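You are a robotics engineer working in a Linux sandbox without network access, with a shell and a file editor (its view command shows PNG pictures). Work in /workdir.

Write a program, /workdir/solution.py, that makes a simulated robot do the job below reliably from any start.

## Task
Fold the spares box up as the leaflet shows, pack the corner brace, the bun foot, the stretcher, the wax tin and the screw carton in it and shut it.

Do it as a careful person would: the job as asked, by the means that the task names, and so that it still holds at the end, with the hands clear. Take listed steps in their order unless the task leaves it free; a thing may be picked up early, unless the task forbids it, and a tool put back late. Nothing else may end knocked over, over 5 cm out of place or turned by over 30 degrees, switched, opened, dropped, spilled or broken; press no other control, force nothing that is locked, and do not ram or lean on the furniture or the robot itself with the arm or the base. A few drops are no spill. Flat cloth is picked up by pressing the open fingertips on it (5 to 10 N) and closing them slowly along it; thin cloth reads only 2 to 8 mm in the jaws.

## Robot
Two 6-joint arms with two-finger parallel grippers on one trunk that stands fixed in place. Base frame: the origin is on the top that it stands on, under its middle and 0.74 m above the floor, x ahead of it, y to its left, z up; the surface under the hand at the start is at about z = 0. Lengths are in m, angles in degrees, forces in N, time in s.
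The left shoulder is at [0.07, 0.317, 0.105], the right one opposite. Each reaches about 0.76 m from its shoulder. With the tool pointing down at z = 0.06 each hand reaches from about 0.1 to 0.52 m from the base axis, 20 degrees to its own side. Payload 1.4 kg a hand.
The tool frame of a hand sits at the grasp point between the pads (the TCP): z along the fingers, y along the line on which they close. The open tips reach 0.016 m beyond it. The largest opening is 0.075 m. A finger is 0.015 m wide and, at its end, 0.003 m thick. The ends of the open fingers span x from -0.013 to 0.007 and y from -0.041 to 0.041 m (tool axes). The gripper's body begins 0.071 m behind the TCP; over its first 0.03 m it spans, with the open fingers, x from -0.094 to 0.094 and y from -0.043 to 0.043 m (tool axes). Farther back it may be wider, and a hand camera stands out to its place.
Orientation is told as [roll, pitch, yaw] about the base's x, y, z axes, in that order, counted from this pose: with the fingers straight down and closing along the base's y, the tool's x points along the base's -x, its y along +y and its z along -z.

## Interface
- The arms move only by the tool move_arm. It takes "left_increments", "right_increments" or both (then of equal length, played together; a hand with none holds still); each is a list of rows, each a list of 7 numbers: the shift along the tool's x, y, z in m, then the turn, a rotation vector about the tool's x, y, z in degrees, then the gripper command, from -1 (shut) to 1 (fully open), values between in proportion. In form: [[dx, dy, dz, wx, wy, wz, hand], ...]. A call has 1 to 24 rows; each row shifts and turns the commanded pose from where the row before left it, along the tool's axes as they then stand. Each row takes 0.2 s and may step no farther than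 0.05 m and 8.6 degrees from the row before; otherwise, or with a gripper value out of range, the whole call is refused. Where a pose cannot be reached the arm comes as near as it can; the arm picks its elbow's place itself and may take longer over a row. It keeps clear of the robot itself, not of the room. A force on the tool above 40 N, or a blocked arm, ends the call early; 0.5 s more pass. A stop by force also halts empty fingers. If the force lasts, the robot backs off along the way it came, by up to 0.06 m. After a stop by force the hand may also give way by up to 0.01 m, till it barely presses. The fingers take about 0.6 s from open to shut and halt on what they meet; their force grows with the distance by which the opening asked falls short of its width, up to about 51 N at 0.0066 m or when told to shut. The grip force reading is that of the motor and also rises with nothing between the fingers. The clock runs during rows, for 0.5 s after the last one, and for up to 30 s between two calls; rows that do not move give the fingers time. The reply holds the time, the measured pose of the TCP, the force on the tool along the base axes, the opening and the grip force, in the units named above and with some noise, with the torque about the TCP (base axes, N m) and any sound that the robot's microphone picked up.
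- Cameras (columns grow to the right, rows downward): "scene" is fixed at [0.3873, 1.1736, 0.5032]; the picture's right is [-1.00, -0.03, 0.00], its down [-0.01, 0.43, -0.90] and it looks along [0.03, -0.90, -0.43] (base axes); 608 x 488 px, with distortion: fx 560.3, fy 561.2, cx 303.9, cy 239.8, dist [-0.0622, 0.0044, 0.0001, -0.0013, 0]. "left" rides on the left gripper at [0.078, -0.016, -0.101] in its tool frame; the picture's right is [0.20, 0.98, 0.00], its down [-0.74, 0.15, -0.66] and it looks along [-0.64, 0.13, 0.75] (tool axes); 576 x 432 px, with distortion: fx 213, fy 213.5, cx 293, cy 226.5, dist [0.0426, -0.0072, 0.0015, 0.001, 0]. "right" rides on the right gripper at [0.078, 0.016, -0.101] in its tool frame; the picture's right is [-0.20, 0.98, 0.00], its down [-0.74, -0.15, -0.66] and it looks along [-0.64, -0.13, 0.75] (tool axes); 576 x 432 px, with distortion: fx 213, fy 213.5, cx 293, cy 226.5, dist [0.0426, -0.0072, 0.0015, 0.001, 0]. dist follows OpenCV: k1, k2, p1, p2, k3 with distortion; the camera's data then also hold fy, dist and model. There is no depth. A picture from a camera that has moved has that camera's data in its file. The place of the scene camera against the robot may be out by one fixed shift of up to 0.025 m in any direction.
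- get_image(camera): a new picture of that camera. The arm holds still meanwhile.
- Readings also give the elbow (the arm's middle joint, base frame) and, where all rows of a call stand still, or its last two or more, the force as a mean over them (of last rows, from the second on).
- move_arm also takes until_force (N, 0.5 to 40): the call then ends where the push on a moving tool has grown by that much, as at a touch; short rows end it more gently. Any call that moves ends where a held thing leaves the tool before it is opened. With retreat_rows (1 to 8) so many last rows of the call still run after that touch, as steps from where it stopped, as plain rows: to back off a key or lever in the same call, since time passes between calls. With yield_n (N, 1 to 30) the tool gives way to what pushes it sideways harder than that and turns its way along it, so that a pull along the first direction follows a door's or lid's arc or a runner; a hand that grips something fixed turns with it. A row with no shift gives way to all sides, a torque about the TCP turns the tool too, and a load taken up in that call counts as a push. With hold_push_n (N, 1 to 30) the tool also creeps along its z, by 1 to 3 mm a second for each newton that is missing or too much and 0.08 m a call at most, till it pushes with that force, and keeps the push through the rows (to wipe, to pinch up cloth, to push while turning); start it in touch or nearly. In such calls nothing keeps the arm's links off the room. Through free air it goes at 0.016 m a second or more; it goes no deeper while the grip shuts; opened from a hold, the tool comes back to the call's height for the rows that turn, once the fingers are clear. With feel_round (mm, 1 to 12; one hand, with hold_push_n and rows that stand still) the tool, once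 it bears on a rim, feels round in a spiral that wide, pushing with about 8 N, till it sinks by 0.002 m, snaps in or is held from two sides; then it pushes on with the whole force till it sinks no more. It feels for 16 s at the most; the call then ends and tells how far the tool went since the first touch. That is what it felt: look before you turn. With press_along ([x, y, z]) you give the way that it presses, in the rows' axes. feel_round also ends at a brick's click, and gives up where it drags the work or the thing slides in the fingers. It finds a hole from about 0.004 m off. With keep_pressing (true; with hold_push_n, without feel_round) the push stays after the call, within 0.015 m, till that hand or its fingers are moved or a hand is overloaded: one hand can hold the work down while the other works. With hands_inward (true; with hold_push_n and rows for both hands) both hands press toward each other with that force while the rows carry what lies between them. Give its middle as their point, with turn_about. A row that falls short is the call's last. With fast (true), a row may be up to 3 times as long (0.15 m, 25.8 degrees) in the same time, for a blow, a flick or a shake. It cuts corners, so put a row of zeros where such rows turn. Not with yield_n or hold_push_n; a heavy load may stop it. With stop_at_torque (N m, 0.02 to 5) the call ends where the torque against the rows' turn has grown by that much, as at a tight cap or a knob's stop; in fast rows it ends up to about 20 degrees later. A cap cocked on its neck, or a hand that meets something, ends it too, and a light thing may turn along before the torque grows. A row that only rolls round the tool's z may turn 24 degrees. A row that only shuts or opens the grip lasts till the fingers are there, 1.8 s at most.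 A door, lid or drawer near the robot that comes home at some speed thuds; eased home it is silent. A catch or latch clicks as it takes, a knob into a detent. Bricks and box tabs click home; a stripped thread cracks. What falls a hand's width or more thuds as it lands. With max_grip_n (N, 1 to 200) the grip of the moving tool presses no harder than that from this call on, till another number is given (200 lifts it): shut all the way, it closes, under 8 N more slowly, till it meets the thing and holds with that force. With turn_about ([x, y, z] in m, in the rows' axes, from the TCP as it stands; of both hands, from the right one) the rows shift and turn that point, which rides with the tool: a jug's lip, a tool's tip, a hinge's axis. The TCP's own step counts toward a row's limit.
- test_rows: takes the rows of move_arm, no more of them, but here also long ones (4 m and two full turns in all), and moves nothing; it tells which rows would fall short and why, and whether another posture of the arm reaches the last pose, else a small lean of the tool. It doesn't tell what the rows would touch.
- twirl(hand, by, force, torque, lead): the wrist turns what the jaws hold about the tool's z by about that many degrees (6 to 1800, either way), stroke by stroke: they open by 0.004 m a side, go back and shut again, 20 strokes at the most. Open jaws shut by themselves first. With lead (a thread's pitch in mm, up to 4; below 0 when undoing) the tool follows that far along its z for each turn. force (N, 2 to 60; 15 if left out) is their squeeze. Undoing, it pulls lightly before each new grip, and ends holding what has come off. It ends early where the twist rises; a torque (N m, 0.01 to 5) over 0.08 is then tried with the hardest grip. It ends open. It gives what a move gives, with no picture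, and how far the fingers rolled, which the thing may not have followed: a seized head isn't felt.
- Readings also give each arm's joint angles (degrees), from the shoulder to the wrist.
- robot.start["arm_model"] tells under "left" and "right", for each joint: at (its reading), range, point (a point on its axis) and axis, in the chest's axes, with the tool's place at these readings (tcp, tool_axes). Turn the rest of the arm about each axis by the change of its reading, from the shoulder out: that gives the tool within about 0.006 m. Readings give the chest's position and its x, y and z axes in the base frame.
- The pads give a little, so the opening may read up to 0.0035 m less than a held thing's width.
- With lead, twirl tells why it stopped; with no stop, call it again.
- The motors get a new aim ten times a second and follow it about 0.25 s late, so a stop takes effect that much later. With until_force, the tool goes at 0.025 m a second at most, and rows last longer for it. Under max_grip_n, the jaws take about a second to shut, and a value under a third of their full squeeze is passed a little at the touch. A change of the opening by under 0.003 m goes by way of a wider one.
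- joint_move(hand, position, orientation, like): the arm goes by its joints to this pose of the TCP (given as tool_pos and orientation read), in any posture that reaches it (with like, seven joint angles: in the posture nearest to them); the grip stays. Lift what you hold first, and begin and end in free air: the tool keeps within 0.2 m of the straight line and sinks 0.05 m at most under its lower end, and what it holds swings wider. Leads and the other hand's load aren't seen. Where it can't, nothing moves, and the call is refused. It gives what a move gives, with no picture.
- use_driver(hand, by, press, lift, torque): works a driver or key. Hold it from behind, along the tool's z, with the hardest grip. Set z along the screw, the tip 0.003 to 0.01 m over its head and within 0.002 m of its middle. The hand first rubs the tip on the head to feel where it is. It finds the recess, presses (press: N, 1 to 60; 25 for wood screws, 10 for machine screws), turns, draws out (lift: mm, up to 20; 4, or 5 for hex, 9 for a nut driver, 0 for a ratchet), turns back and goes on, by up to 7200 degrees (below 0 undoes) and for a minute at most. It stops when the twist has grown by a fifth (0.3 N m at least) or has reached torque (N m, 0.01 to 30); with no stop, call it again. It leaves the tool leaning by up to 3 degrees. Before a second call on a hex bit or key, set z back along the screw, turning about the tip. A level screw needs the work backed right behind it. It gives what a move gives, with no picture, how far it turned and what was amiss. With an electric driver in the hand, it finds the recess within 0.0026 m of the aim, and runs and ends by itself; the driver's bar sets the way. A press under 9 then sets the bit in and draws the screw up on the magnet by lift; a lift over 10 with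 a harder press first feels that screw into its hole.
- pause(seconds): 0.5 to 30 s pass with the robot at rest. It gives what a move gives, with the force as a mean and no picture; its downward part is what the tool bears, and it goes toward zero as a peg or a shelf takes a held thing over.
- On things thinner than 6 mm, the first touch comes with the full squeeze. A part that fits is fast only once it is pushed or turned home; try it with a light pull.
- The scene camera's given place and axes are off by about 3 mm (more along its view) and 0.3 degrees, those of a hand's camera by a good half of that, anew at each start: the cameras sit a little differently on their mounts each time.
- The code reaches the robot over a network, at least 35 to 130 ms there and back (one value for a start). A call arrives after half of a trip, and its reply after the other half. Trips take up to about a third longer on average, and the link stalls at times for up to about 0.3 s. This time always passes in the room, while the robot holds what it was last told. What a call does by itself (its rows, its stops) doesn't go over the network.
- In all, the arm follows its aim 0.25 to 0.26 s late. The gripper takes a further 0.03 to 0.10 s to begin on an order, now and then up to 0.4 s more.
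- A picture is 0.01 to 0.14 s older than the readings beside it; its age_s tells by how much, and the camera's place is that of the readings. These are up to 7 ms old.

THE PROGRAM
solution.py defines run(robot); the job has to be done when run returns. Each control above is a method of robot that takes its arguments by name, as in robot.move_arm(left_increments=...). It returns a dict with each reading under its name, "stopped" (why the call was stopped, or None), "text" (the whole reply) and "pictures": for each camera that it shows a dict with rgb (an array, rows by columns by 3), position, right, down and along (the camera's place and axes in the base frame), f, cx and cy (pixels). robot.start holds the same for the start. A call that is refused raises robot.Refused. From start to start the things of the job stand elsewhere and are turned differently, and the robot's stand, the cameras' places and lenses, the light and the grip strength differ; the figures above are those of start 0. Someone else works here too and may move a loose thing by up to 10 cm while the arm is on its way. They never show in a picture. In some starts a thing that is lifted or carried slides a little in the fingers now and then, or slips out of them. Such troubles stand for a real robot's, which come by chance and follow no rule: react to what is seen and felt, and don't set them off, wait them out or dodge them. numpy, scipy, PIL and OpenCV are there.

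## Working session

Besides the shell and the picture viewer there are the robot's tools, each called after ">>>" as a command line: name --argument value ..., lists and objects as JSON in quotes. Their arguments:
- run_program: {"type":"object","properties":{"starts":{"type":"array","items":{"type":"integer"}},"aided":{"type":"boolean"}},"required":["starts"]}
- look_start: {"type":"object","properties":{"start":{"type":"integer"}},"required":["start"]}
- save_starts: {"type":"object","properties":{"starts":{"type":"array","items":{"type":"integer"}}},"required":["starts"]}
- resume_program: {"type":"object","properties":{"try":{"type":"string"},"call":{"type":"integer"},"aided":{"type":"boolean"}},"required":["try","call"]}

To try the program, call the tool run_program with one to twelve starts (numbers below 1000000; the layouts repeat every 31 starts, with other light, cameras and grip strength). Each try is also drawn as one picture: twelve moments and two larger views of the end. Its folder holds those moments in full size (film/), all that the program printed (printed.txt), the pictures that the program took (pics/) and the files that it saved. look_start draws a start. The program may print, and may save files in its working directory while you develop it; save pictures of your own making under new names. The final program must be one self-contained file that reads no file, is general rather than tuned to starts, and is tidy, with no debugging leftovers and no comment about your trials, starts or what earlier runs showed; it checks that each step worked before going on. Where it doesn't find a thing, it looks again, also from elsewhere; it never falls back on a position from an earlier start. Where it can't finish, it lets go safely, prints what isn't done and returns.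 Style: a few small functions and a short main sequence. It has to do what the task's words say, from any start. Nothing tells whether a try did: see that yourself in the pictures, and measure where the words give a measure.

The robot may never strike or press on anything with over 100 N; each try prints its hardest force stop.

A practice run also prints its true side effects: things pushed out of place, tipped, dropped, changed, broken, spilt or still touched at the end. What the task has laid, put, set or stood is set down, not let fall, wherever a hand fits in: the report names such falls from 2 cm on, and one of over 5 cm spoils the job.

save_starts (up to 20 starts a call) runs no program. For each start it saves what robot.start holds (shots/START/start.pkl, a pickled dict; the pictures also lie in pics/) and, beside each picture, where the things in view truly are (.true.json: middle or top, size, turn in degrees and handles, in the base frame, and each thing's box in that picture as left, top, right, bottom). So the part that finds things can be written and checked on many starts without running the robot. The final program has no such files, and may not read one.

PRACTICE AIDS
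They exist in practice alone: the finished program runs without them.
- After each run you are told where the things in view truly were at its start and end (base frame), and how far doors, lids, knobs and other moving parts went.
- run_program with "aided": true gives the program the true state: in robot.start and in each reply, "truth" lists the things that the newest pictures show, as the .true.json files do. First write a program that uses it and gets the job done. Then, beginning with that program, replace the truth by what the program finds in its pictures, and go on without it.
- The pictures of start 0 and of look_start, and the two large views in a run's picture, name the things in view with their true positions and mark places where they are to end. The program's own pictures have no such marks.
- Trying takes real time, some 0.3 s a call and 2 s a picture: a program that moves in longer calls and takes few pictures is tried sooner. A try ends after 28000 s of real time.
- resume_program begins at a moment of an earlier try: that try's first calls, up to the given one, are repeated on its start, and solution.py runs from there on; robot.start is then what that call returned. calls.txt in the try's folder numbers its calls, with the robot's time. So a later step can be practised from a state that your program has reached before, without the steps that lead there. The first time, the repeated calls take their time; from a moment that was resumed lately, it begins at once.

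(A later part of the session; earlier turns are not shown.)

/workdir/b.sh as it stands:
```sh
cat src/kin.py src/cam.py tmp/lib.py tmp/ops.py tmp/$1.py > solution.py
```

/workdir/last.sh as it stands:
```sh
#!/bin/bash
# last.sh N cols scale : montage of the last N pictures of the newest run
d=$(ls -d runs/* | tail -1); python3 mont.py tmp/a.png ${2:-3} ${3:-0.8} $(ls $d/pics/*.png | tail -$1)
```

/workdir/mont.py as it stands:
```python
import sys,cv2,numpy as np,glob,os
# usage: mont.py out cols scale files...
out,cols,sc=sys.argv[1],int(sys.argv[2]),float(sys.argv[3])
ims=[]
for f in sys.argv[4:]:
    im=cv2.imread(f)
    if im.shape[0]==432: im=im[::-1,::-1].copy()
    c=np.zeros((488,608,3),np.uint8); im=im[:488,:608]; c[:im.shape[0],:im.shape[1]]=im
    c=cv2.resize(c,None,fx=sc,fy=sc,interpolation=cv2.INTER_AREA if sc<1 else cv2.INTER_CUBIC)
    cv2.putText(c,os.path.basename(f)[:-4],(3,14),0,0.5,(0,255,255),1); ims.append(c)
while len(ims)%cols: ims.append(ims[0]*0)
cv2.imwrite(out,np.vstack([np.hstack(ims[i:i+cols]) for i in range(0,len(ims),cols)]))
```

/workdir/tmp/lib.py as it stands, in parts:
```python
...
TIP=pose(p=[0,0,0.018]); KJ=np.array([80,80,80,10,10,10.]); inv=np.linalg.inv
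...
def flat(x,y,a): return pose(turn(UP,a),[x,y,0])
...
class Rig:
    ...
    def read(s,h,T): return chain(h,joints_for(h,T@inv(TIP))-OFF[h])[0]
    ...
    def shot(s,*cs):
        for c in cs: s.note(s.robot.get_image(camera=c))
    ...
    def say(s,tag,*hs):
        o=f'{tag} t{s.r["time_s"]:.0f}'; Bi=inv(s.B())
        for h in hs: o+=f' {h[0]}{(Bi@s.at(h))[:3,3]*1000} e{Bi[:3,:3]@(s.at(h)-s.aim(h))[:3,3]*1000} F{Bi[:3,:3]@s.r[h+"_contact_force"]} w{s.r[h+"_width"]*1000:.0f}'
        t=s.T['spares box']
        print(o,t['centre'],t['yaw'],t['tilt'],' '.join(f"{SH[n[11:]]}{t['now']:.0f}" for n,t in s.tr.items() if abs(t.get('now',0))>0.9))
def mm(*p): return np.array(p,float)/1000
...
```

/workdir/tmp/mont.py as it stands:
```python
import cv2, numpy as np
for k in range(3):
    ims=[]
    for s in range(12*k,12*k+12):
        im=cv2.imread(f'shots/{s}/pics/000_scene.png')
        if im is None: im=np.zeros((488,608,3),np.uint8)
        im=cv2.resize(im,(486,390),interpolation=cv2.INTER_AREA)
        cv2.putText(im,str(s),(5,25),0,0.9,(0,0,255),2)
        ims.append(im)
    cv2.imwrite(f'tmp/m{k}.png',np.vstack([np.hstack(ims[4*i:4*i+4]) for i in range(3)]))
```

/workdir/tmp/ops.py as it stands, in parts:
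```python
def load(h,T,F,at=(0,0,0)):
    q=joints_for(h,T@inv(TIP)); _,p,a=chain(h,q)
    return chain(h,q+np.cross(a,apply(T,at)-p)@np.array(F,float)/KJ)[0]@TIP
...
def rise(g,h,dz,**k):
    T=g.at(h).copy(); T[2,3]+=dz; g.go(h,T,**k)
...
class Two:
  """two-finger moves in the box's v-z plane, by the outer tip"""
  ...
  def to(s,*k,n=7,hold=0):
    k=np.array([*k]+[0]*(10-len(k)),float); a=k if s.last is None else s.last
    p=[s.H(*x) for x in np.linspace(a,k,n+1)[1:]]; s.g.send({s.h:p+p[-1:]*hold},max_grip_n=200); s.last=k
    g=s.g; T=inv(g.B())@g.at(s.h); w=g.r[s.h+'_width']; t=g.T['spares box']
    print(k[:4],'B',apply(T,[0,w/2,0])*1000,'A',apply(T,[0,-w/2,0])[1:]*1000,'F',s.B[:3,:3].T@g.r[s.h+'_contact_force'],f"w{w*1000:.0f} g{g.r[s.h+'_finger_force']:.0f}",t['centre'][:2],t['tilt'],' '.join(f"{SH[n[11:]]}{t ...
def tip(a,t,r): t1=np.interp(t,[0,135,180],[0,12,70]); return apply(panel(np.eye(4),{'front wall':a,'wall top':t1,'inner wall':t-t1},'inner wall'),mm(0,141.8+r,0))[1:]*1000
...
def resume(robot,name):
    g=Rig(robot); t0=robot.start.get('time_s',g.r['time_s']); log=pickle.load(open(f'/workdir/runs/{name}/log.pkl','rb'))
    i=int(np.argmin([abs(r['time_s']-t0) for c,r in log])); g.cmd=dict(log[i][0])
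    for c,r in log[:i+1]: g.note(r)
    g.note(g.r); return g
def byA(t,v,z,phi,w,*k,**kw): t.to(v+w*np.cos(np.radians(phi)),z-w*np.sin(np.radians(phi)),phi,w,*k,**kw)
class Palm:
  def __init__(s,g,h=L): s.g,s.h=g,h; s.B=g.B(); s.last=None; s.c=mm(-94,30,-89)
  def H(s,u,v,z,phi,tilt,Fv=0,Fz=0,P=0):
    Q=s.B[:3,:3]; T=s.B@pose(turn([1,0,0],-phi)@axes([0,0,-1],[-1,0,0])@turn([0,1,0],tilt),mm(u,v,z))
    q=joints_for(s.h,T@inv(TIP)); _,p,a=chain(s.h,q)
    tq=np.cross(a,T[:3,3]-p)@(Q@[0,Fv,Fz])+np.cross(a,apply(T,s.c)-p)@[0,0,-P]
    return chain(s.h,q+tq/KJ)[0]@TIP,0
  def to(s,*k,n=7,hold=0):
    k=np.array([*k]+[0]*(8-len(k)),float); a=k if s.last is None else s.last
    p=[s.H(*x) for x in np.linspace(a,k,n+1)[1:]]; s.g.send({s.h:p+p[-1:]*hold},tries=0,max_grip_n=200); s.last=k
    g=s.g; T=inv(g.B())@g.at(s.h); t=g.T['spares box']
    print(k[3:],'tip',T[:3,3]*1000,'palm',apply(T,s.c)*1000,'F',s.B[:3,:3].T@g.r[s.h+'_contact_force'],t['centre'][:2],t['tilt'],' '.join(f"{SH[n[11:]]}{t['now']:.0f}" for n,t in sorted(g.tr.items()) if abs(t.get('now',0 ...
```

View /workdir/tmp/a.png

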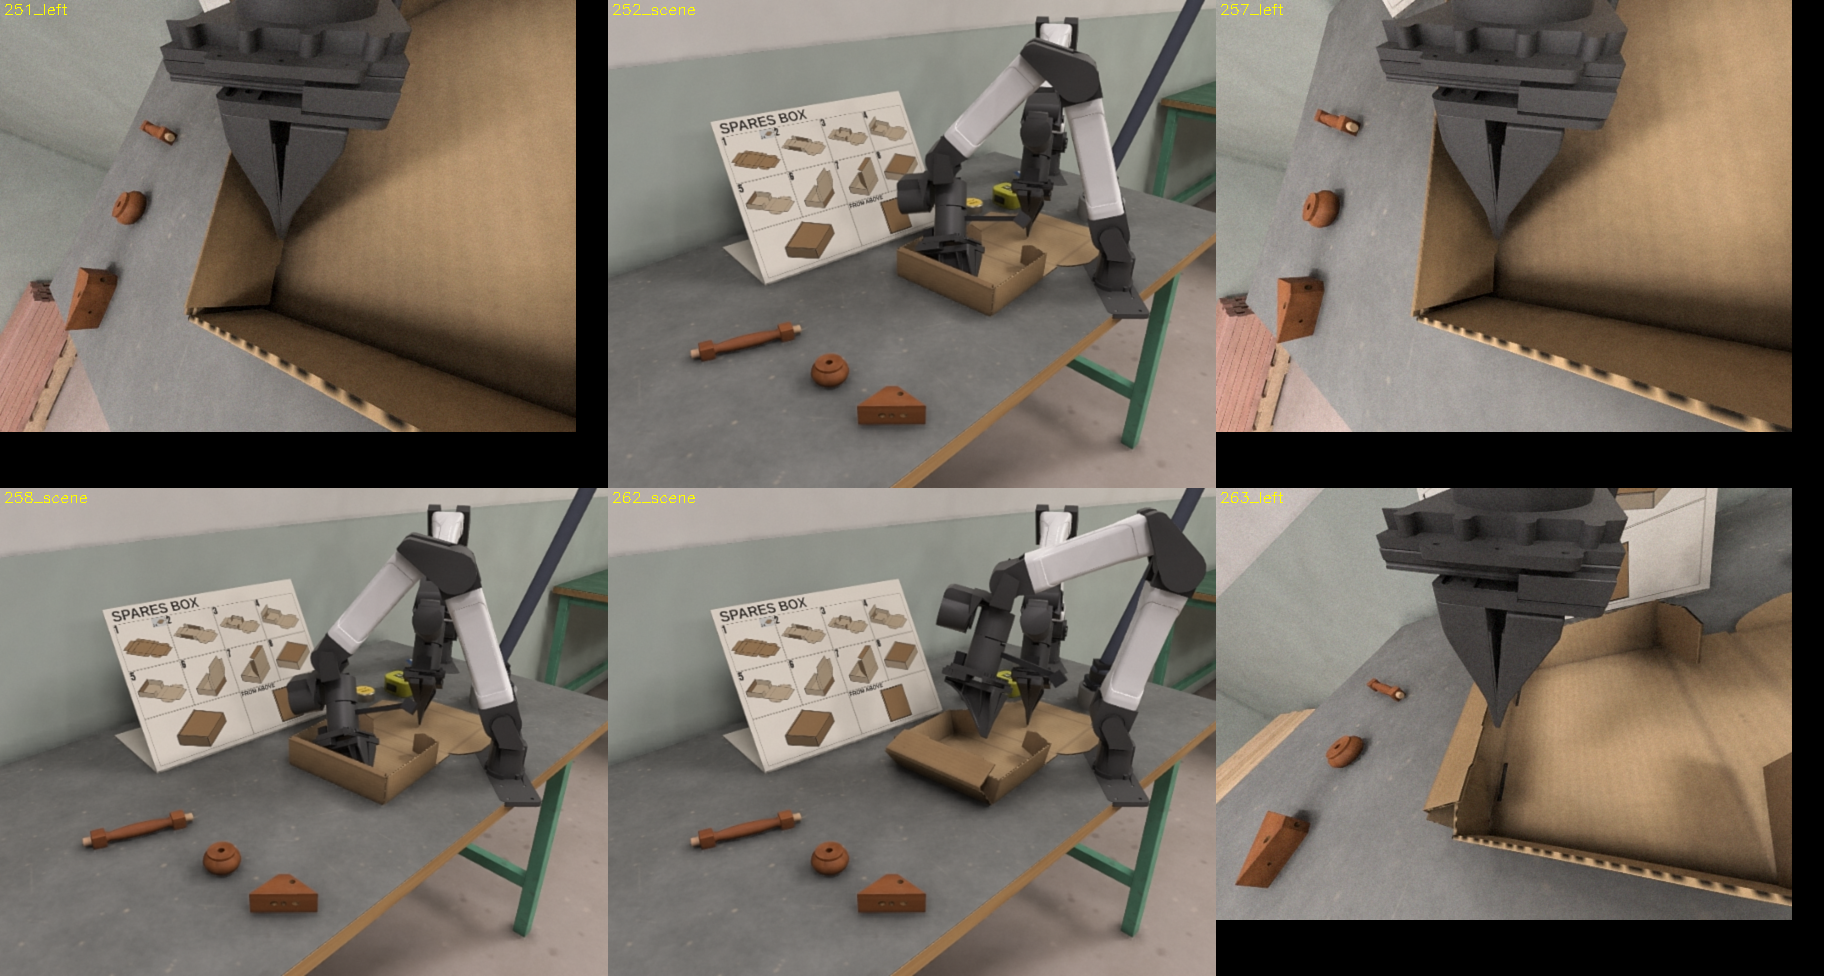

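```bash
cd /workdir && ls runs/003_start0/pics pics; python3 mont.py tmp/a.png 4 0.6 $(ls runs/003_start0/pics/*left.png | head -12)
```

```text
pics:

runs/003_start0/pics:
000_left.json
000_left.png
000_right.json
000_right.png
000_scene.json
000_scene.png
003_left.json
003_left.png
005_left.json
005_left.png
008_left.json
008_left.png
009_scene.json
009_scene.png
011_left.json
011_left.png
013_left.json
013_left.png
016_left.json
016_left.png
017_scene.json
017_scene.png
019_left.json
019_left.png
020_scene.json
020_scene.png
022_left.json
022_left.png
025_left.json
025_left.png
026_scene.json
026_scene.png
028_right.json
028_right.png
029_scene.json
029_scene.png
```

View /workdir/tmp/a.png

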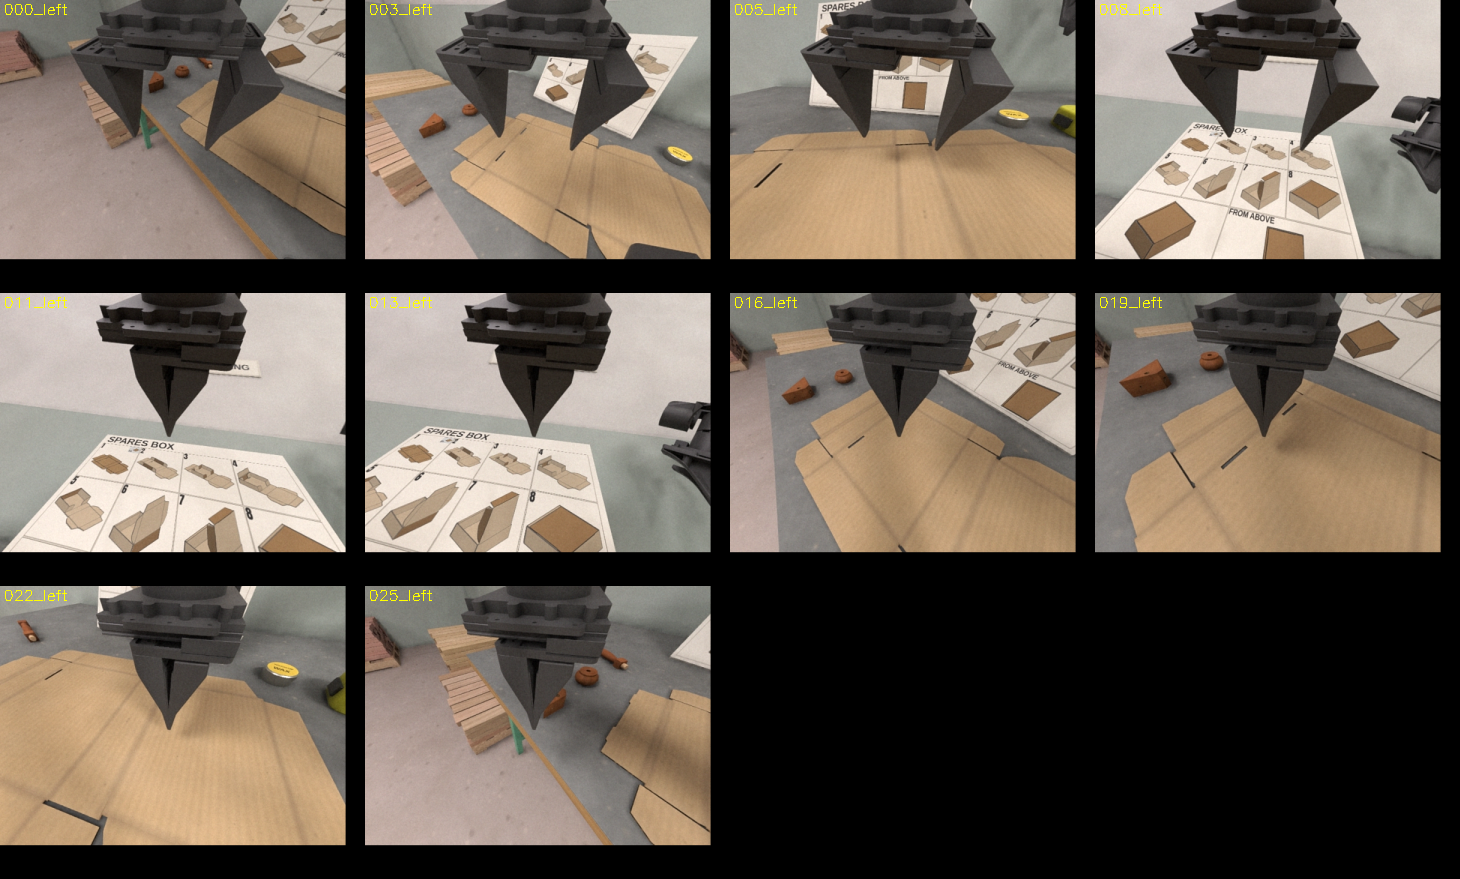

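```bash
cd /workdir && cat > tmp/exp7.py <<'EOF'
def run(robot):
    g=resume(robot,'030_start0'); t=Two(g,tilt=-10)
    t.to(60,24,-15,0,5,-2,n=3); t.to(62,26,-45,0,5,-1); t.to(62,26,-68,0,5,0); g.shot('left','scene')
    byA(t,64,25,-68,40,0,0,5,0); byA(t,70,25,-68,40,0,0,8,0); g.shot('left')
    for P in (10,18,24,29): byA(t,74,20,-68,38,0,-P,7,0,hold=3)
    g.shot('left','scene')
    byA(t,76,19,-76,37,0,-29,7,0,hold=5); g.shot('left','scene')
    byA(t,74,22,-68,38,0,0,2,0); byA(t,50,25,-40,38); rise(g,L,.07); g.say('free'); g.shot('scene','left')
EOF
sh b.sh exp7
```

```text
(no output)
```

>>> resume_program --try "030_start0" --call 197 --aided true

```text
start 0: the program ran to its end; ended at 443 s after 22 calls; force stops 0; side effects: spares lid is still touched; picture: runs/033_start0/film.png
truly, at the start (base frame, m): spares box middle [0.322, 0.347, 0.002], turned 147.0 degrees; corner brace middle [0.435, 0.632, 0.016], turned -178.0 degrees; spares box inside top [0.321, 0.346, 0.003], turned 147.0 degrees; bun foot middle [0.523, 0.565, 0.014], turned -6.0 degrees; stretcher middle [0.657, 0.497, 0.011], turned -155.0 degrees; wax tin middle [0.284, -0.018, 0.011], turned -149.0 degrees; screw carton middle [0.14, -0.204, 0.013], turned -78.0 degrees; spares box right front ear middle [0.275, 0.509, 0.002], turned to -0.0 degrees (shut 90.0, open 0.0); spares box right side middle [0.215, 0.417, 0.002], turned to 0.0 degrees (shut 90.0, open 0.0); spares box right back ear middle [0.156, 0.325, 0.002], turned to 0.0 degrees (shut 90.0, open 0.0); tape measure middle [0.198, -0.071, 0.019], turned -49.0 degrees; spares box front wall middle [0.382, 0.439, 0.002], turned to -0.0 degrees (shut 90.0, open 0.0); spares box wall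 top middle [0.397, 0.463, 0.002], turned to -0.0 degrees (shut 90.0, open 0.0); spares box inner wall middle [0.413, 0.487, 0.002], turned to -0.0 degrees (shut 90.0, open 0.0); spares box back wall middle [0.262, 0.255, 0.002], turned to -0.0 degrees (shut 90.0, open 0.0); spares box right lid wing middle [0.105, 0.229, 0.002], turned to 0.0 degrees (shut 90.0, open 0.0)
truly, at the end (base frame, m): spares box middle [0.316, 0.281, 0.002], turned 139.0 degrees; corner brace middle [0.435, 0.632, 0.016], turned -178.0 degrees; spares box inside top [0.315, 0.28, 0.003], turned 139.0 degrees; bun foot middle [0.523, 0.565, 0.014], turned -6.0 degrees; stretcher middle [0.657, 0.497, 0.011], turned -155.0 degrees; spares box lid middle [0.176, 0.119, 0.001], turned to 0.0 degrees (shut 90.0, open 0.0); spares box inner wall middle [0.377, 0.352, 0.058], turned to 77.6 degrees (shut 90.0, open 0.0); spares box back wall middle [0.244, 0.198, 0.002], turned to -0.1 degrees (shut 90.0, open 0.0); spares box wall top middle [0.392, 0.369, 0.045], turned to 27.7 degrees (shut 90.0, open 0.0); spares box lid flap middle [0.11, 0.043, 0.002], turned to 0.2 degrees (shut 90.0, open 0.0); spares box left lid wing middle [0.262, 0.04, 0.002], turned to 0.3 degrees (shut 90.0, open 0.0); spares box front wall middle [0.382, 0.356, 0.022], turned to 51.9 degrees (shut 90.0, open 0.0); spares box right front ear middle [0.313, 0.398, 0.033], turned to 78.0 degrees (shut 90.0, open 0.0); spares box right lid wing middle [0.085, 0.193, 0.002], turned to 0.3 degrees (shut 90.0, open 0.0); spares box left front ear middle [0.433, 0.295, 0.033], turned to 77.9 degrees (shut 90.0, open 0.0); spares box right side middle [0.235, 0.351, 0.027], turned to 77.8 degrees (shut 90.0, open 0.0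)
truly, parts that move: spares box right front ear turns from 90 (shut) to 0 (open) degrees: -0 at the start, -0 to 90 on the way, 78 at the end; spares box right side turns from 90 (shut) to 0 (open) degrees: 0 at the start, 0 to 88.5 on the way, 77.8 at the end; spares box right back ear turns from 90 (shut) to 0 (open) degrees: 0 at the start, 0 to 0 on the way, 0 at the end; spares box front wall turns from 90 (shut) to 0 (open) degrees: -0 at the start, -0 to 90.5 on the way, 51.9 at the end; spares box wall top turns from 90 (shut) to 0 (open) degrees: -0 at the start, -0 to 53.9 on the way, 27.7 at the end; spares box inner wall turns from 90 (shut) to 0 (open) degrees: -0 at the start, -0 to 130.6 on the way, 77.6 at the end; spares box back wall turns from 90 (shut) to 0 (open) degrees: -0 at the start, -1 to -0 on the way, -0.1 at the end; spares box right lid wing turns from 90 (shut) to 0 (open) degrees: 0 at the start, 0 to 0.3 on the way, 0.3 at the end
[ 60.  24. -15.   0.] B [-7.  56.9 22.6] A [56.9 22.6] F [-1.1 -5.7  1.8] w0 g35 [0.312, 0.28] 0 FW90 IW126 LFE90 RFE90 RS86 WT15
[ 62.  26. -45.   0.] B [-6.6 58.9 20.7] A [58.9 20.7] F [-0.1 -6.5  1.3] w0 g35 [0.312, 0.28] 0 FW90 IW128 LFE90 RFE90 RS86 WT17
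[ 62.  26. -68.   0.] B [-7.8 65.8 32.1] A [65.8 32.1] F [-2.4 -4.   6.5] w0 g35 [0.312, 0.28] 0 FW90 IW128 LFE90 RFE90 RS86 WT16
[ 79.   62.1 -68.   40. ] B [-7.8 79.4 65.3] A [65.4 27.5] F [-0.6 -7.   0.2] w40 g1 [0.313, 0.28] 0 FW90 IW130 LFE90 RFE90 RS87 WT18
[ 85.   62.1 -68.   40. ] B [-9.3 82.3 64.5] A [67.8 26.7] F [ -1.2 -10.3  -0.3] w40 g2 [0.316, 0.281] 0 BW-1 FW90 IW131 LFE90 RFE90 RS88 WT21
[ 88.2  55.2 -68.   38. ] B [-7.6 86.3 53.2] A [71.5 17.2] F [ 0.9 -5.3  7.5] w39 g0 [0.316, 0.281] 0 BW-1 FW90 IW127 LFE90 RFE90 RS88 WT38
[ 88.2  55.2 -68.   38. ] B [-7.4 87.4 50.7] A [71.7 13.7] F [-0.1 -3.3 16. ] w40 g6 [0.316, 0.281] 0 FW90 IW125 LFE90 RFE90 RS88 WT41
[ 88.2  55.2 -68.   38. ] B [-8.2 86.8 48.1] A [70.7 10.7] F [ 0.1 -3.8 20. ] w41 g8 [0.316, 0.281] 0 FW90 IW124 LFE90 RFE90 RS88 WT42
[ 88.2  55.2 -68.   38. ] B [-9.7 86.2 44.8] A [70.   7.9] F [-1.6 -4.1 25.9] w40 g12 [0.316, 0.281] 0 FW90 IW123 LFE90 RFE90 RS88 WT44
[ 85.   54.9 -76.   37. ] B [-9.2 85.4 46.4] A [74.7  8.2] F [ 0.6  1.7 27.9] w40 g11 [0.316, 0.281] 0 FW90 IW121 LFE90 RFE90 RS88 WT54
[ 88.2  57.2 -68.   38. ] B [-9.2 85.  56.7] A [71.  21.2] F [-0.4 -2.6  1.6] w38 g0 [0.316, 0.281] 0 FW90 IW119 LFE90 RS88 WT44
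[ 79.1  49.4 -40.   38. ] B [-5.6 77.8 52.3] A [49.2 27.3] F [-0.5 -0.6  1. ] w38 g0 [0.316, 0.281] 0 FW86 IW97 LFE89 RS86 WT35
free t443 [0.316, 0.281, 0.002] 139.0 0 IW78 WT28 FW52 LFE78
```

```bash
cd /workdir && tail -12 runs/033_start0/calls.txt; python3 - <<'EOF'
import pickle
for n in ('031','033'):
  for c,r in pickle.load(open(f'runs/{n}_start0/log.pkl','rb')):
    ex=[l for l in r['text'].split('\n') if not l.startswith(('left_','right_','chest','time_s'))]
    if ex: print(n,r['time_s'],[e[:200] for e in ex]); break
print(r.keys())
EOF
cat > tmp/exp7.py <<'EOF'
def run(robot):
    g=resume(robot,'033_start0'); t=Two(g,tilt=-10); t.B=flat(.312,.28,320)
    for P in (29,32,34,36,38,40): byA(t,76,19,-76,37,0,-P,12,0,n=3,hold=12)
    g.shot('left','scene')
    byA(t,74,22,-68,38,0,0,2,0); byA(t,50,25,-40,38); rise(g,L,.07); g.say('free'); g.shot('scene','left')
EOF
sh b.sh exp7; ./last.sh 4 2 1.3
```

```text
208 431.9 s move_arm
209 434.4 s move_arm
210 434.5 s get_image
211 434.6 s get_image
212 437.5 s move_arm
213 437.6 s get_image
214 437.6 s get_image
215 439.8 s move_arm
216 441.8 s move_arm
217 443.1 s move_arm
218 443.2 s get_image
219 443.2 s get_image
031 489.1 ["left joints allow a turn about the tool's z of: [70.0, -170.0]"]
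033 416.1 ["left joints allow a turn about the tool's z of: [80.0, -170.0]"]
dict_keys(['stopped', 'text', 'time_s', 'left_tool_pos', 'left_orientation', 'left_contact_force', 'left_mean force', 'left_torque', 'left_width', 'left_finger_force', 'left_joint angles', 'left_elbow', 'right_tool_pos', 'right_orientation', 'right_contact_force', 'right_mean force', 'right_torque', 'right_width', 'right_finger_force', 'right_joint angles', 'right_elbow', "left joints allow a turn about the tool's z of", 'chest position', 'chest axes', 'truth', 'pictures'])
```

View /workdir/tmp/a.png

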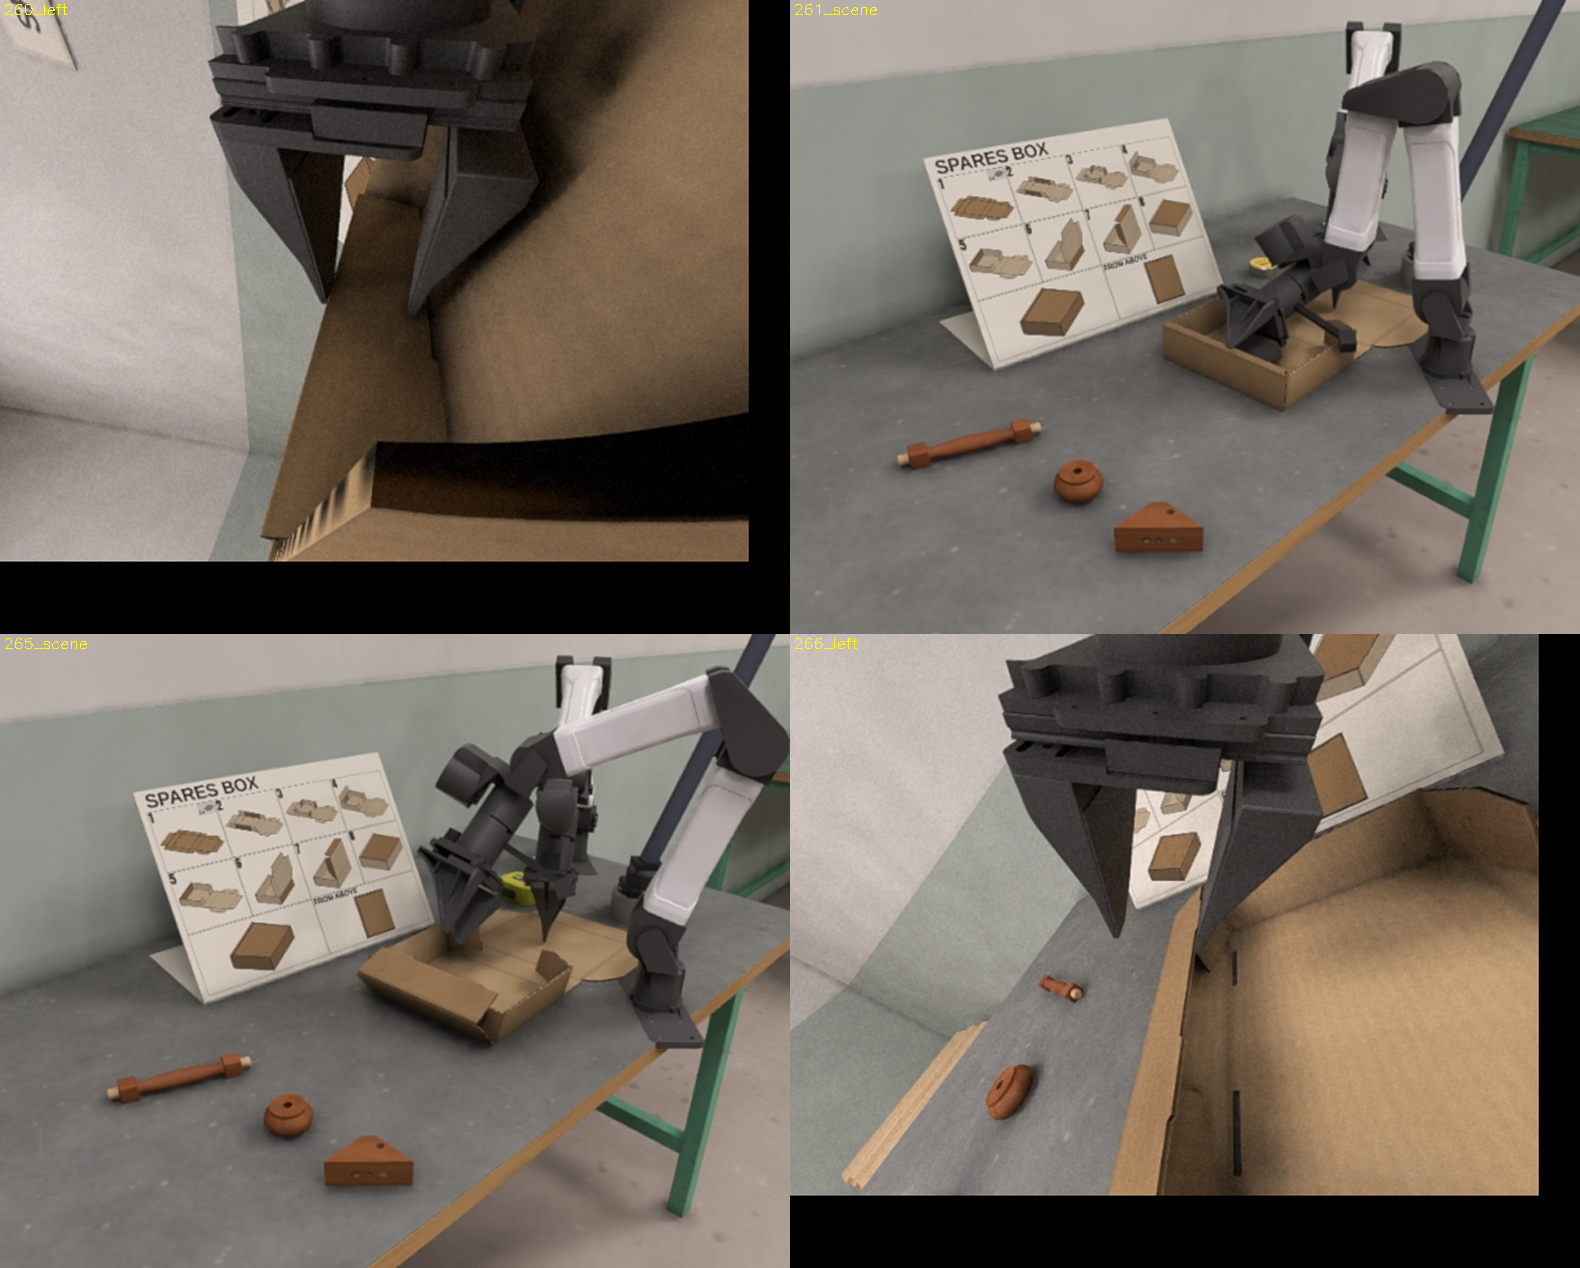

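>>> resume_program --try "033_start0" --call 212 --aided true

```text
start 0: the program ran to its end; ended at 468 s after 17 calls; force stops 5, the hardest at 58 N; side effects: none; picture: runs/034_start0/film.png
truly, at the start (base frame, m): spares box middle [0.322, 0.347, 0.002], turned 147.0 degrees; corner brace middle [0.435, 0.632, 0.016], turned -178.0 degrees; spares box inside top [0.321, 0.346, 0.003], turned 147.0 degrees; bun foot middle [0.523, 0.565, 0.014], turned -6.0 degrees; stretcher middle [0.657, 0.497, 0.011], turned -155.0 degrees; wax tin middle [0.284, -0.018, 0.011], turned -149.0 degrees; screw carton middle [0.14, -0.204, 0.013], turned -78.0 degrees; spares box right front ear middle [0.275, 0.509, 0.002], turned to -0.0 degrees (shut 90.0, open 0.0); spares box right side middle [0.215, 0.417, 0.002], turned to 0.0 degrees (shut 90.0, open 0.0); spares box right back ear middle [0.156, 0.325, 0.002], turned to 0.0 degrees (shut 90.0, open 0.0); tape measure middle [0.198, -0.071, 0.019], turned -49.0 degrees; spares box front wall middle [0.382, 0.439, 0.002], turned to -0.0 degrees (shut 90.0, open 0.0); spares box wall top middle [0.397, 0.463, 0.002], turned to -0.0 degrees (shut 90.0, open 0.0); spares box inner wall middle [0.413, 0.487, 0.002], turned to -0.0 degrees (shut 90.0, open 0.0); spares box back wall middle [0.262, 0.255, 0.002], turned to -0.0 degrees (shut 90.0, open 0.0); spares box right lid wing middle [0.105, 0.229, 0.002], turned to 0.0 degrees (shut 90.0, open 0.0)
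truly, at the end (base frame, m): spares box middle [0.332, 0.29, 0.002], turned 139.0 degrees; corner brace middle [0.435, 0.632, 0.016], turned -178.0 degrees; spares box inside top [0.331, 0.288, 0.003], turned 139.0 degrees; bun foot middle [0.523, 0.565, 0.014], turned -6.0 degrees; stretcher middle [0.657, 0.497, 0.011], turned -155.0 degrees; screw carton middle [0.14, -0.204, 0.013], turned -78.0 degrees; spares box lid middle [0.193, 0.127, 0.002], turned to -0.0 degrees (shut 90.0, open 0.0); spares box inner wall middle [0.394, 0.361, 0.058], turned to 69.0 degrees (shut 90.0, open 0.0); spares box lid flap middle [0.128, 0.051, 0.002], turned to 0.2 degrees (shut 90.0, open 0.0); spares box wall top middle [0.408, 0.378, 0.044], turned to 36.1 degrees (shut 90.0, open 0.0); spares box front wall middle [0.398, 0.366, 0.021], turned to 50.5 degrees (shut 90.0, open 0.0); spares box right front ear middle [0.329, 0.407, 0.033], turned to 77.3 degrees (shut 90.0, open 0.0); spares box right lid wing middle [0.102, 0.2, 0.002], turned to 0.3 degrees (shut 90.0, open 0.0); spares box right side middle [0.251, 0.359, 0.027], turned to 77.6 degrees (shut 90.0, open 0.0); spares box back wall middle [0.261, 0.206, 0.002], turned to -0.0 degrees (shut 90.0, open 0.0); spares box left lid wing middle [0.279, 0.048, 0.002], turned to 0.3 degrees (shut 90.0, open 0.0)
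truly, parts that move: spares box right front ear turns from 90 (shut) to 0 (open) degrees: -0 at the start, -0 to 90 on the way, 77.3 at the end; spares box right side turns from 90 (shut) to 0 (open) degrees: 0 at the start, 0 to 90 on the way, 77.6 at the end; spares box right back ear turns from 90 (shut) to 0 (open) degrees: 0 at the start, 0 to 0 on the way, 0 at the end; spares box front wall turns from 90 (shut) to 0 (open) degrees: -0 at the start, -0 to 90.5 on the way, 50.5 at the end; spares box wall top turns from 90 (shut) to 0 (open) degrees: -0 at the start, -0 to 70.1 on the way, 36.1 at the end; spares box inner wall turns from 90 (shut) to 0 (open) degrees: -0 at the start, -0 to 130.6 on the way, 69 at the end; spares box back wall turns from 90 (shut) to 0 (open) degrees: -0 at the start, -1 to 0.1 on the way, -0 at the end; spares box right lid wing turns from 90 (shut) to 0 (open) degrees: 0 at the start, 0 to 0.3 on the way, 0.3 at the end
[ 85.   54.9 -76.   37. ] B [-9.5 85.9 46.4] A [75.2  8.3] F [ 0.1 -1.2 27.1] w40 g10 [0.316, 0.281] 0 FW90 IW119 LFE90 RFE90 RS89 WT56
[ 85.   54.9 -76.   37. ] B [-9.4 85.7 45.2] A [75.  7.] F [ 0.7 -2.8 28.1] w40 g11 [0.316, 0.281] 0 FW90 IW111 LFE90 RFE90 RS89 WT64
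[ 85.   54.9 -76.   37. ] B [-9.7 85.5 44.2] A [74.6  6. ] F [ 0.1 -1.6 30.3] w40 g12 [0.316, 0.281] 0 FW90 IW105 LFE90 RFE90 RS90 WT70
[ 85.   54.9 -76.   37. ] B [-9.7 85.7 44.1] A [74.9  5.8] F [ 1.  -3.4 33.4] w40 g12 [0.316, 0.281] 0 FW90 IW105 LFE90 RFE90 RS90 WT70
[ 85.   54.9 -76.   37. ] B [-9.5 85.9 43.9] A [74.9  5.2] F [-0.2 -2.3 35.3] w40 g13 [0.316, 0.281] 0 FW90 IW105 LFE90 RFE90 RS90 WT70
! ['stopped in row 3 (left hand): the force on the tool passed its limit at 42 ']
! ['stopped in row 5 (left hand): the force on the tool passed its limit at 49 ']
! ['stopped in row 5 (left hand): the force on the tool passed its limit at 54 ']
! ['stopped in row 5 (left hand): the force on the tool passed its limit at 58 ']
[ 85.   54.9 -76.   37. ] B [-27.1  63.7  41.8] A [54.1  9.5] F [-1.5  0.1  4. ] w34 g0 [0.327, 0.297] 0 FW51 IW72 LFE80 RFE80 RS80 WT37
! ['stopped in row 5 (left hand): the force on the tool passed its limit at 52 ']
[ 88.2  57.2 -68.   38. ] B [-13.4  67.2  49.3] A [52.4 14.8] F [-2.5  0.8  0.2] w38 g0 [0.332, 0.29] 0 FW50 IW69 LFE77 RFE77 RS78 WT36
[ 79.1  49.4 -40.   38. ] B [-9.2 54.6 36.5] A [25.  13.6] F [-1.1 -0.9 -1.3] w38 g0 [0.332, 0.29] 0 FW50 IW69 LFE77 RFE77 RS78 WT36
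free t468 [0.332, 0.29, 0.002] 139.0 0 IW69 WT36 FW50 RFE77 RS78
```

```bash
cd /workdir && cat > tmp/exp7.py <<'EOF'
def run(robot):
    g=resume(robot,'030_start0'); t=Two(g,tilt=-10)
    t.to(60,24,-15,0,5,-2,n=3); t.to(62,28,-45,0,5,-1); t.to(63,30,-60,0,5,0)
    byA(t,64,30,-62,36,0,0,5,0); byA(t,70,30,-56,36,0,0,7,0); g.shot('left')
    byA(t,72,26,-52,34,0,-12,10,0); byA(t,72,24,-54,34,0,-28,10,0)
    for f in (-58,-62,-66,-70,-74,-77): byA(t,75,22,f,34,0,-33,8,0,n=3,hold=10)
    g.shot('left','scene')
    byA(t,74,24,-68,34,0,0,2,0); byA(t,50,25,-40,34); rise(g,L,.07); g.say('free'); g.shot('scene','left')
EOF
sed -i 's/s.g.send({s.h:p+p\[-1:\]\*hold},max_grip_n=200); s.last=k/s.g.send({s.h:p+p[-1:]*hold},tries=0,max_grip_n=200); s.last=k/' tmp/ops.py; sh b.sh exp7
```

```text
(no output)
```

>>> resume_program --try "030_start0" --call 197 --aided true

```text
start 0: the program ran to its end; ended at 453 s after 21 calls; force stops 0; side effects: spares lid is still touched; picture: runs/035_start0/film.png
truly, at the start (base frame, m): spares box middle [0.322, 0.347, 0.002], turned 147.0 degrees; corner brace middle [0.435, 0.632, 0.016], turned -178.0 degrees; spares box inside top [0.321, 0.346, 0.003], turned 147.0 degrees; bun foot middle [0.523, 0.565, 0.014], turned -6.0 degrees; stretcher middle [0.657, 0.497, 0.011], turned -155.0 degrees; wax tin middle [0.284, -0.018, 0.011], turned -149.0 degrees; screw carton middle [0.14, -0.204, 0.013], turned -78.0 degrees; spares box right front ear middle [0.275, 0.509, 0.002], turned to -0.0 degrees (shut 90.0, open 0.0); spares box right side middle [0.215, 0.417, 0.002], turned to 0.0 degrees (shut 90.0, open 0.0); spares box right back ear middle [0.156, 0.325, 0.002], turned to 0.0 degrees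 (shut 90.0, open 0.0); tape measure middle [0.198, -0.071, 0.019], turned -49.0 degrees; spares box front wall middle [0.382, 0.439, 0.002], turned to -0.0 degrees (shut 90.0, open 0.0); spares box wall top middle [0.397, 0.463, 0.002], turned to -0.0 degrees (shut 90.0, open 0.0); spares box inner wall middle [0.413, 0.487, 0.002], turned to -0.0 degrees (shut 90.0, open 0.0); spares box back wall middle [0.262, 0.255, 0.002], turned to -0.0 degrees (shut 90.0, open 0.0); spares box right lid wing middle [0.105, 0.229, 0.002], turned to 0.0 degrees (shut 90.0, open 0.0)
truly, at the end (base frame, m): spares box middle [0.314, 0.28, 0.002], turned 139.0 degrees; corner brace middle [0.435, 0.632, 0.016], turned -178.0 degrees; spares box inside top [0.312, 0.279, 0.003], turned 139.0 degrees; bun foot middle [0.523, 0.565, 0.014], turned -6.0 degrees; stretcher middle [0.657, 0.497, 0.011], turned -155.0 degrees; spares box lid middle [0.174, 0.117, 0.001], turned to 0.1 degrees (shut 90.0, open 0.0); spares box inner wall middle [0.373, 0.35, 0.056], turned to 71.6 degrees (shut 90.0, open 0.0); spares box wall top middle [0.388, 0.368, 0.045], turned to 39.3 degrees (shut 90.0, open 0.0); spares box back wall middle [0.242, 0.197, 0.002], turned to -0.1 degrees (shut 90.0, open 0.0); spares box lid flap middle [0.109, 0.041, 0.002], turned to 0.2 degrees (shut 90.0, open 0.0); spares box left lid wing middle [0.261, 0.039, 0.002], turned to 0.3 degrees (shut 90.0, open 0.0); spares box front wall middle [0.378, 0.356, 0.022], turned to 52.4 degrees (shut 90.0, open 0.0); spares box right front ear middle [0.311, 0.394, 0.031], turned to 81.6 degrees (shut 90.0, open 0.0); spares box right lid wing middle [0.083, 0.191, 0.002], turned to 0.3 degrees (shut 90.0, open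 0.0); spares box left front ear middle [0.427, 0.296, 0.031], turned to 81.6 degrees (shut 90.0, open 0.0); spares box left back ear middle [0.315, 0.163, 0.03], turned to 74.7 degrees (shut 90.0, open 0.0)
truly, parts that move: spares box right front ear turns from 90 (shut) to 0 (open) degrees: -0 at the start, -0 to 90 on the way, 81.6 at the end; spares box right side turns from 90 (shut) to 0 (open) degrees: 0 at the start, 0 to 89.8 on the way, 87.1 at the end; spares box right back ear turns from 90 (shut) to 0 (open) degrees: 0 at the start, 0 to 0 on the way, 0 at the end; spares box front wall turns from 90 (shut) to 0 (open) degrees: -0 at the start, -0 to 90.6 on the way, 52.4 at the end; spares box wall top turns from 90 (shut) to 0 (open) degrees: -0 at the start, -0 to 75.2 on the way, 39.3 at the end; spares box inner wall turns from 90 (shut) to 0 (open) degrees: -0 at the start, -0 to 130.1 on the way, 71.6 at the end; spares box back wall turns from 90 (shut) to 0 (open) degrees: -0 at the start, -1.4 to 0.9 on the way, -0.1 at the end; spares box right lid wing turns from 90 (shut) to 0 (open) degrees: 0 at the start, 0 to 0.3 on the way, 0.3 at the end
[ 60.  24. -15.   0.] B [-7.1 57.3 22.6] A [57.3 22.6] F [-1.5 -6.2  2. ] w0 g35 [0.312, 0.28] 0 FW90 IW126 LFE90 RFE90 RS86 WT15
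[ 62.  28. -45.   0.] B [-6.3 59.5 23.8] A [59.5 23.8] F [-0.9 -4.8  0.6] w0 g35 [0.312, 0.28] 0 FW90 IW127 LFE90 RFE90 RS86 WT16
[ 63.  30. -60.   0.] B [-4.4 65.  31.2] A [65.  31.2] F [ 0.4 -5.7  1.9] w0 g35 [0.312, 0.28] 0 FW90 IW128 LFE90 RFE90 RS86 WT15
[ 80.9  61.8 -62.   36. ] B [-4.2 83.3 66. ] A [67.3 34.1] F [ 0.4 -6.7 -0.9] w36 g1 [0.312, 0.28] 0 FW90 IW129 LFE90 RFE90 WT14
[ 90.1  59.8 -56.   36. ] B [-3.9 89.5 62.5] A [69.9 32.2] F [ -1.3 -11.1   2.2] w36 g2 [0.313, 0.28] 0 BW-1 FW90 IW130 LFE90 LID1 RFE90 WT18
[ 92.9  52.8 -52.   34. ] B [-3.7 93.2 50. ] A [72.  23.2] F [ 0.6 -7.6 10. ] w34 g0 [0.313, 0.28] 0 BW-1 FW90 IW128 LFE90 LID1 RFE90 RS88 WT32
[ 92.   51.5 -54.   34. ] B [-7.6 92.8 37.7] A [70.3  9.7] F [-1.1 -0.1 21.5] w36 g9 [0.314, 0.28] 0 FW90 IW124 LFE90 RFE90 RS88 WT44
[ 93.   50.8 -58.   34. ] B [-5.8 94.3 34.5] A [72.8  4.8] F [ 0.2  2.8 26.1] w37 g12 [0.314, 0.28] 0 FW90 IW121 LFE90 RFE90 RS88 WT55
[ 91.  52. -62.  34.] B [-4.7 95.3 35.2] A [75.7  4. ] F [ 0.4  5.1 24.4] w37 g13 [0.313, 0.28] 0 FW91 IW120 LFE90 RFE90 RS88 WT59
[ 88.8  53.1 -66.   34. ] B [-4.  94.6 36.5] A [76.6  3.2] F [-0.3  6.9 27.5] w38 g18 [0.313, 0.28] 0 FW91 IW115 LFE90 RFE90 RS88 WT64
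[ 86.6  53.9 -70.   34. ] B [-2.4 93.1 38.4] A [76.8  3. ] F [-0.9  4.8 32.5] w39 g24 [0.313, 0.28] 0 FW91 IW112 LFE90 RFE90 RS89 WT68
[ 84.4  54.7 -74.   34. ] B [-0.7 90.7 41. ] A [77.2  3.5] F [-0.7  2.  35.7] w40 g30 [0.313, 0.28] 0 FW91 IW109 LFE90 RFE90 RS89 WT71
[ 82.6  55.1 -77.   34. ] B [ 0.1 88.6 42.9] A [77.7  4.8] F [-0.1 -0.8 36.4] w40 g29 [0.313, 0.28] 0 FW91 IW105 LFE90 RFE90 RS90 WT75
[ 86.7  55.5 -68.   34. ] B [-6.3 87.8 55.6] A [75.4 23.6] F [ 0.1 -1.8 -0.2] w34 g1 [0.314, 0.28] 1 FW90 IW111 LFE90 RS88 WT61
[ 76.   46.9 -40.   34. ] B [-4.3 78.4 49.3] A [52.7 26.9] F [-0.5 -1.7  0.2] w34 g0 [0.314, 0.28] 0 FW86 IW86 LFE89 RS87 WT49
free t453 [0.314, 0.28, 0.002] 139.0 0 IW72 WT39 FW52 LFE82
```

```bash
cd /workdir && cat > tmp/exp7.py <<'EOF'
def run(robot):
    g=resume(robot,'030_start0'); t=Two(g,tilt=-10)
    t.to(60,24,-15,0,5,-2,n=3); t.to(62,28,-45,0,4,-1); t.to(63,28,-60,0,4,-1)
    byA(t,63,26,-60,55,0,0,4,-1); byA(t,63,24,0,55,0,0,4,-1); t.to(86,22,0,24,0,0,3,0); g.shot('left')
    p=Palm(g); p.c=mm(-94,0,-89); p.w=.02; p.grip=200
    p.to(0,77,14,0,-10,n=3); p.to(-70,77,12,0,10); p.to(-60,77,12,0,15); p.w=0; p.to(-60,81,12,0,15,hold=8); g.shot('left')
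    p.grip=4; p.to(-60,81,12,0,20); p.to(-60,81,12,0,25,0,0,5); g.shot('left','scene')
    for P in (15,25,30,33,36): p.to(-60,81,11,0,25,0,0,P,n=3,hold=10)
    g.shot('left','scene')
    p.to(-60,81,12,0,20); p.w=.03; p.to(-60,76,12,0,15); p.to(-40,76,70,0,0); g.say('free'); g.shot('scene','left')
EOF
python3 - <<'EOF'
s=open('tmp/ops.py').read(); i=s.index('class Palm')
s=s[:i]+s[i:].replace("@TIP,0\n","@TIP,s.w\n").replace('max_grip_n=200','max_grip_n=s.grip').replace("t['centre'][:2]","f\"w{g.r[s.h+'_width']*1000:.1f} g{g.r[s.h+'_finger_force']:.0f}\"")
open('tmp/ops.py','w').write(s)
EOF
sh b.sh exp7
```

```text
(no output)
```

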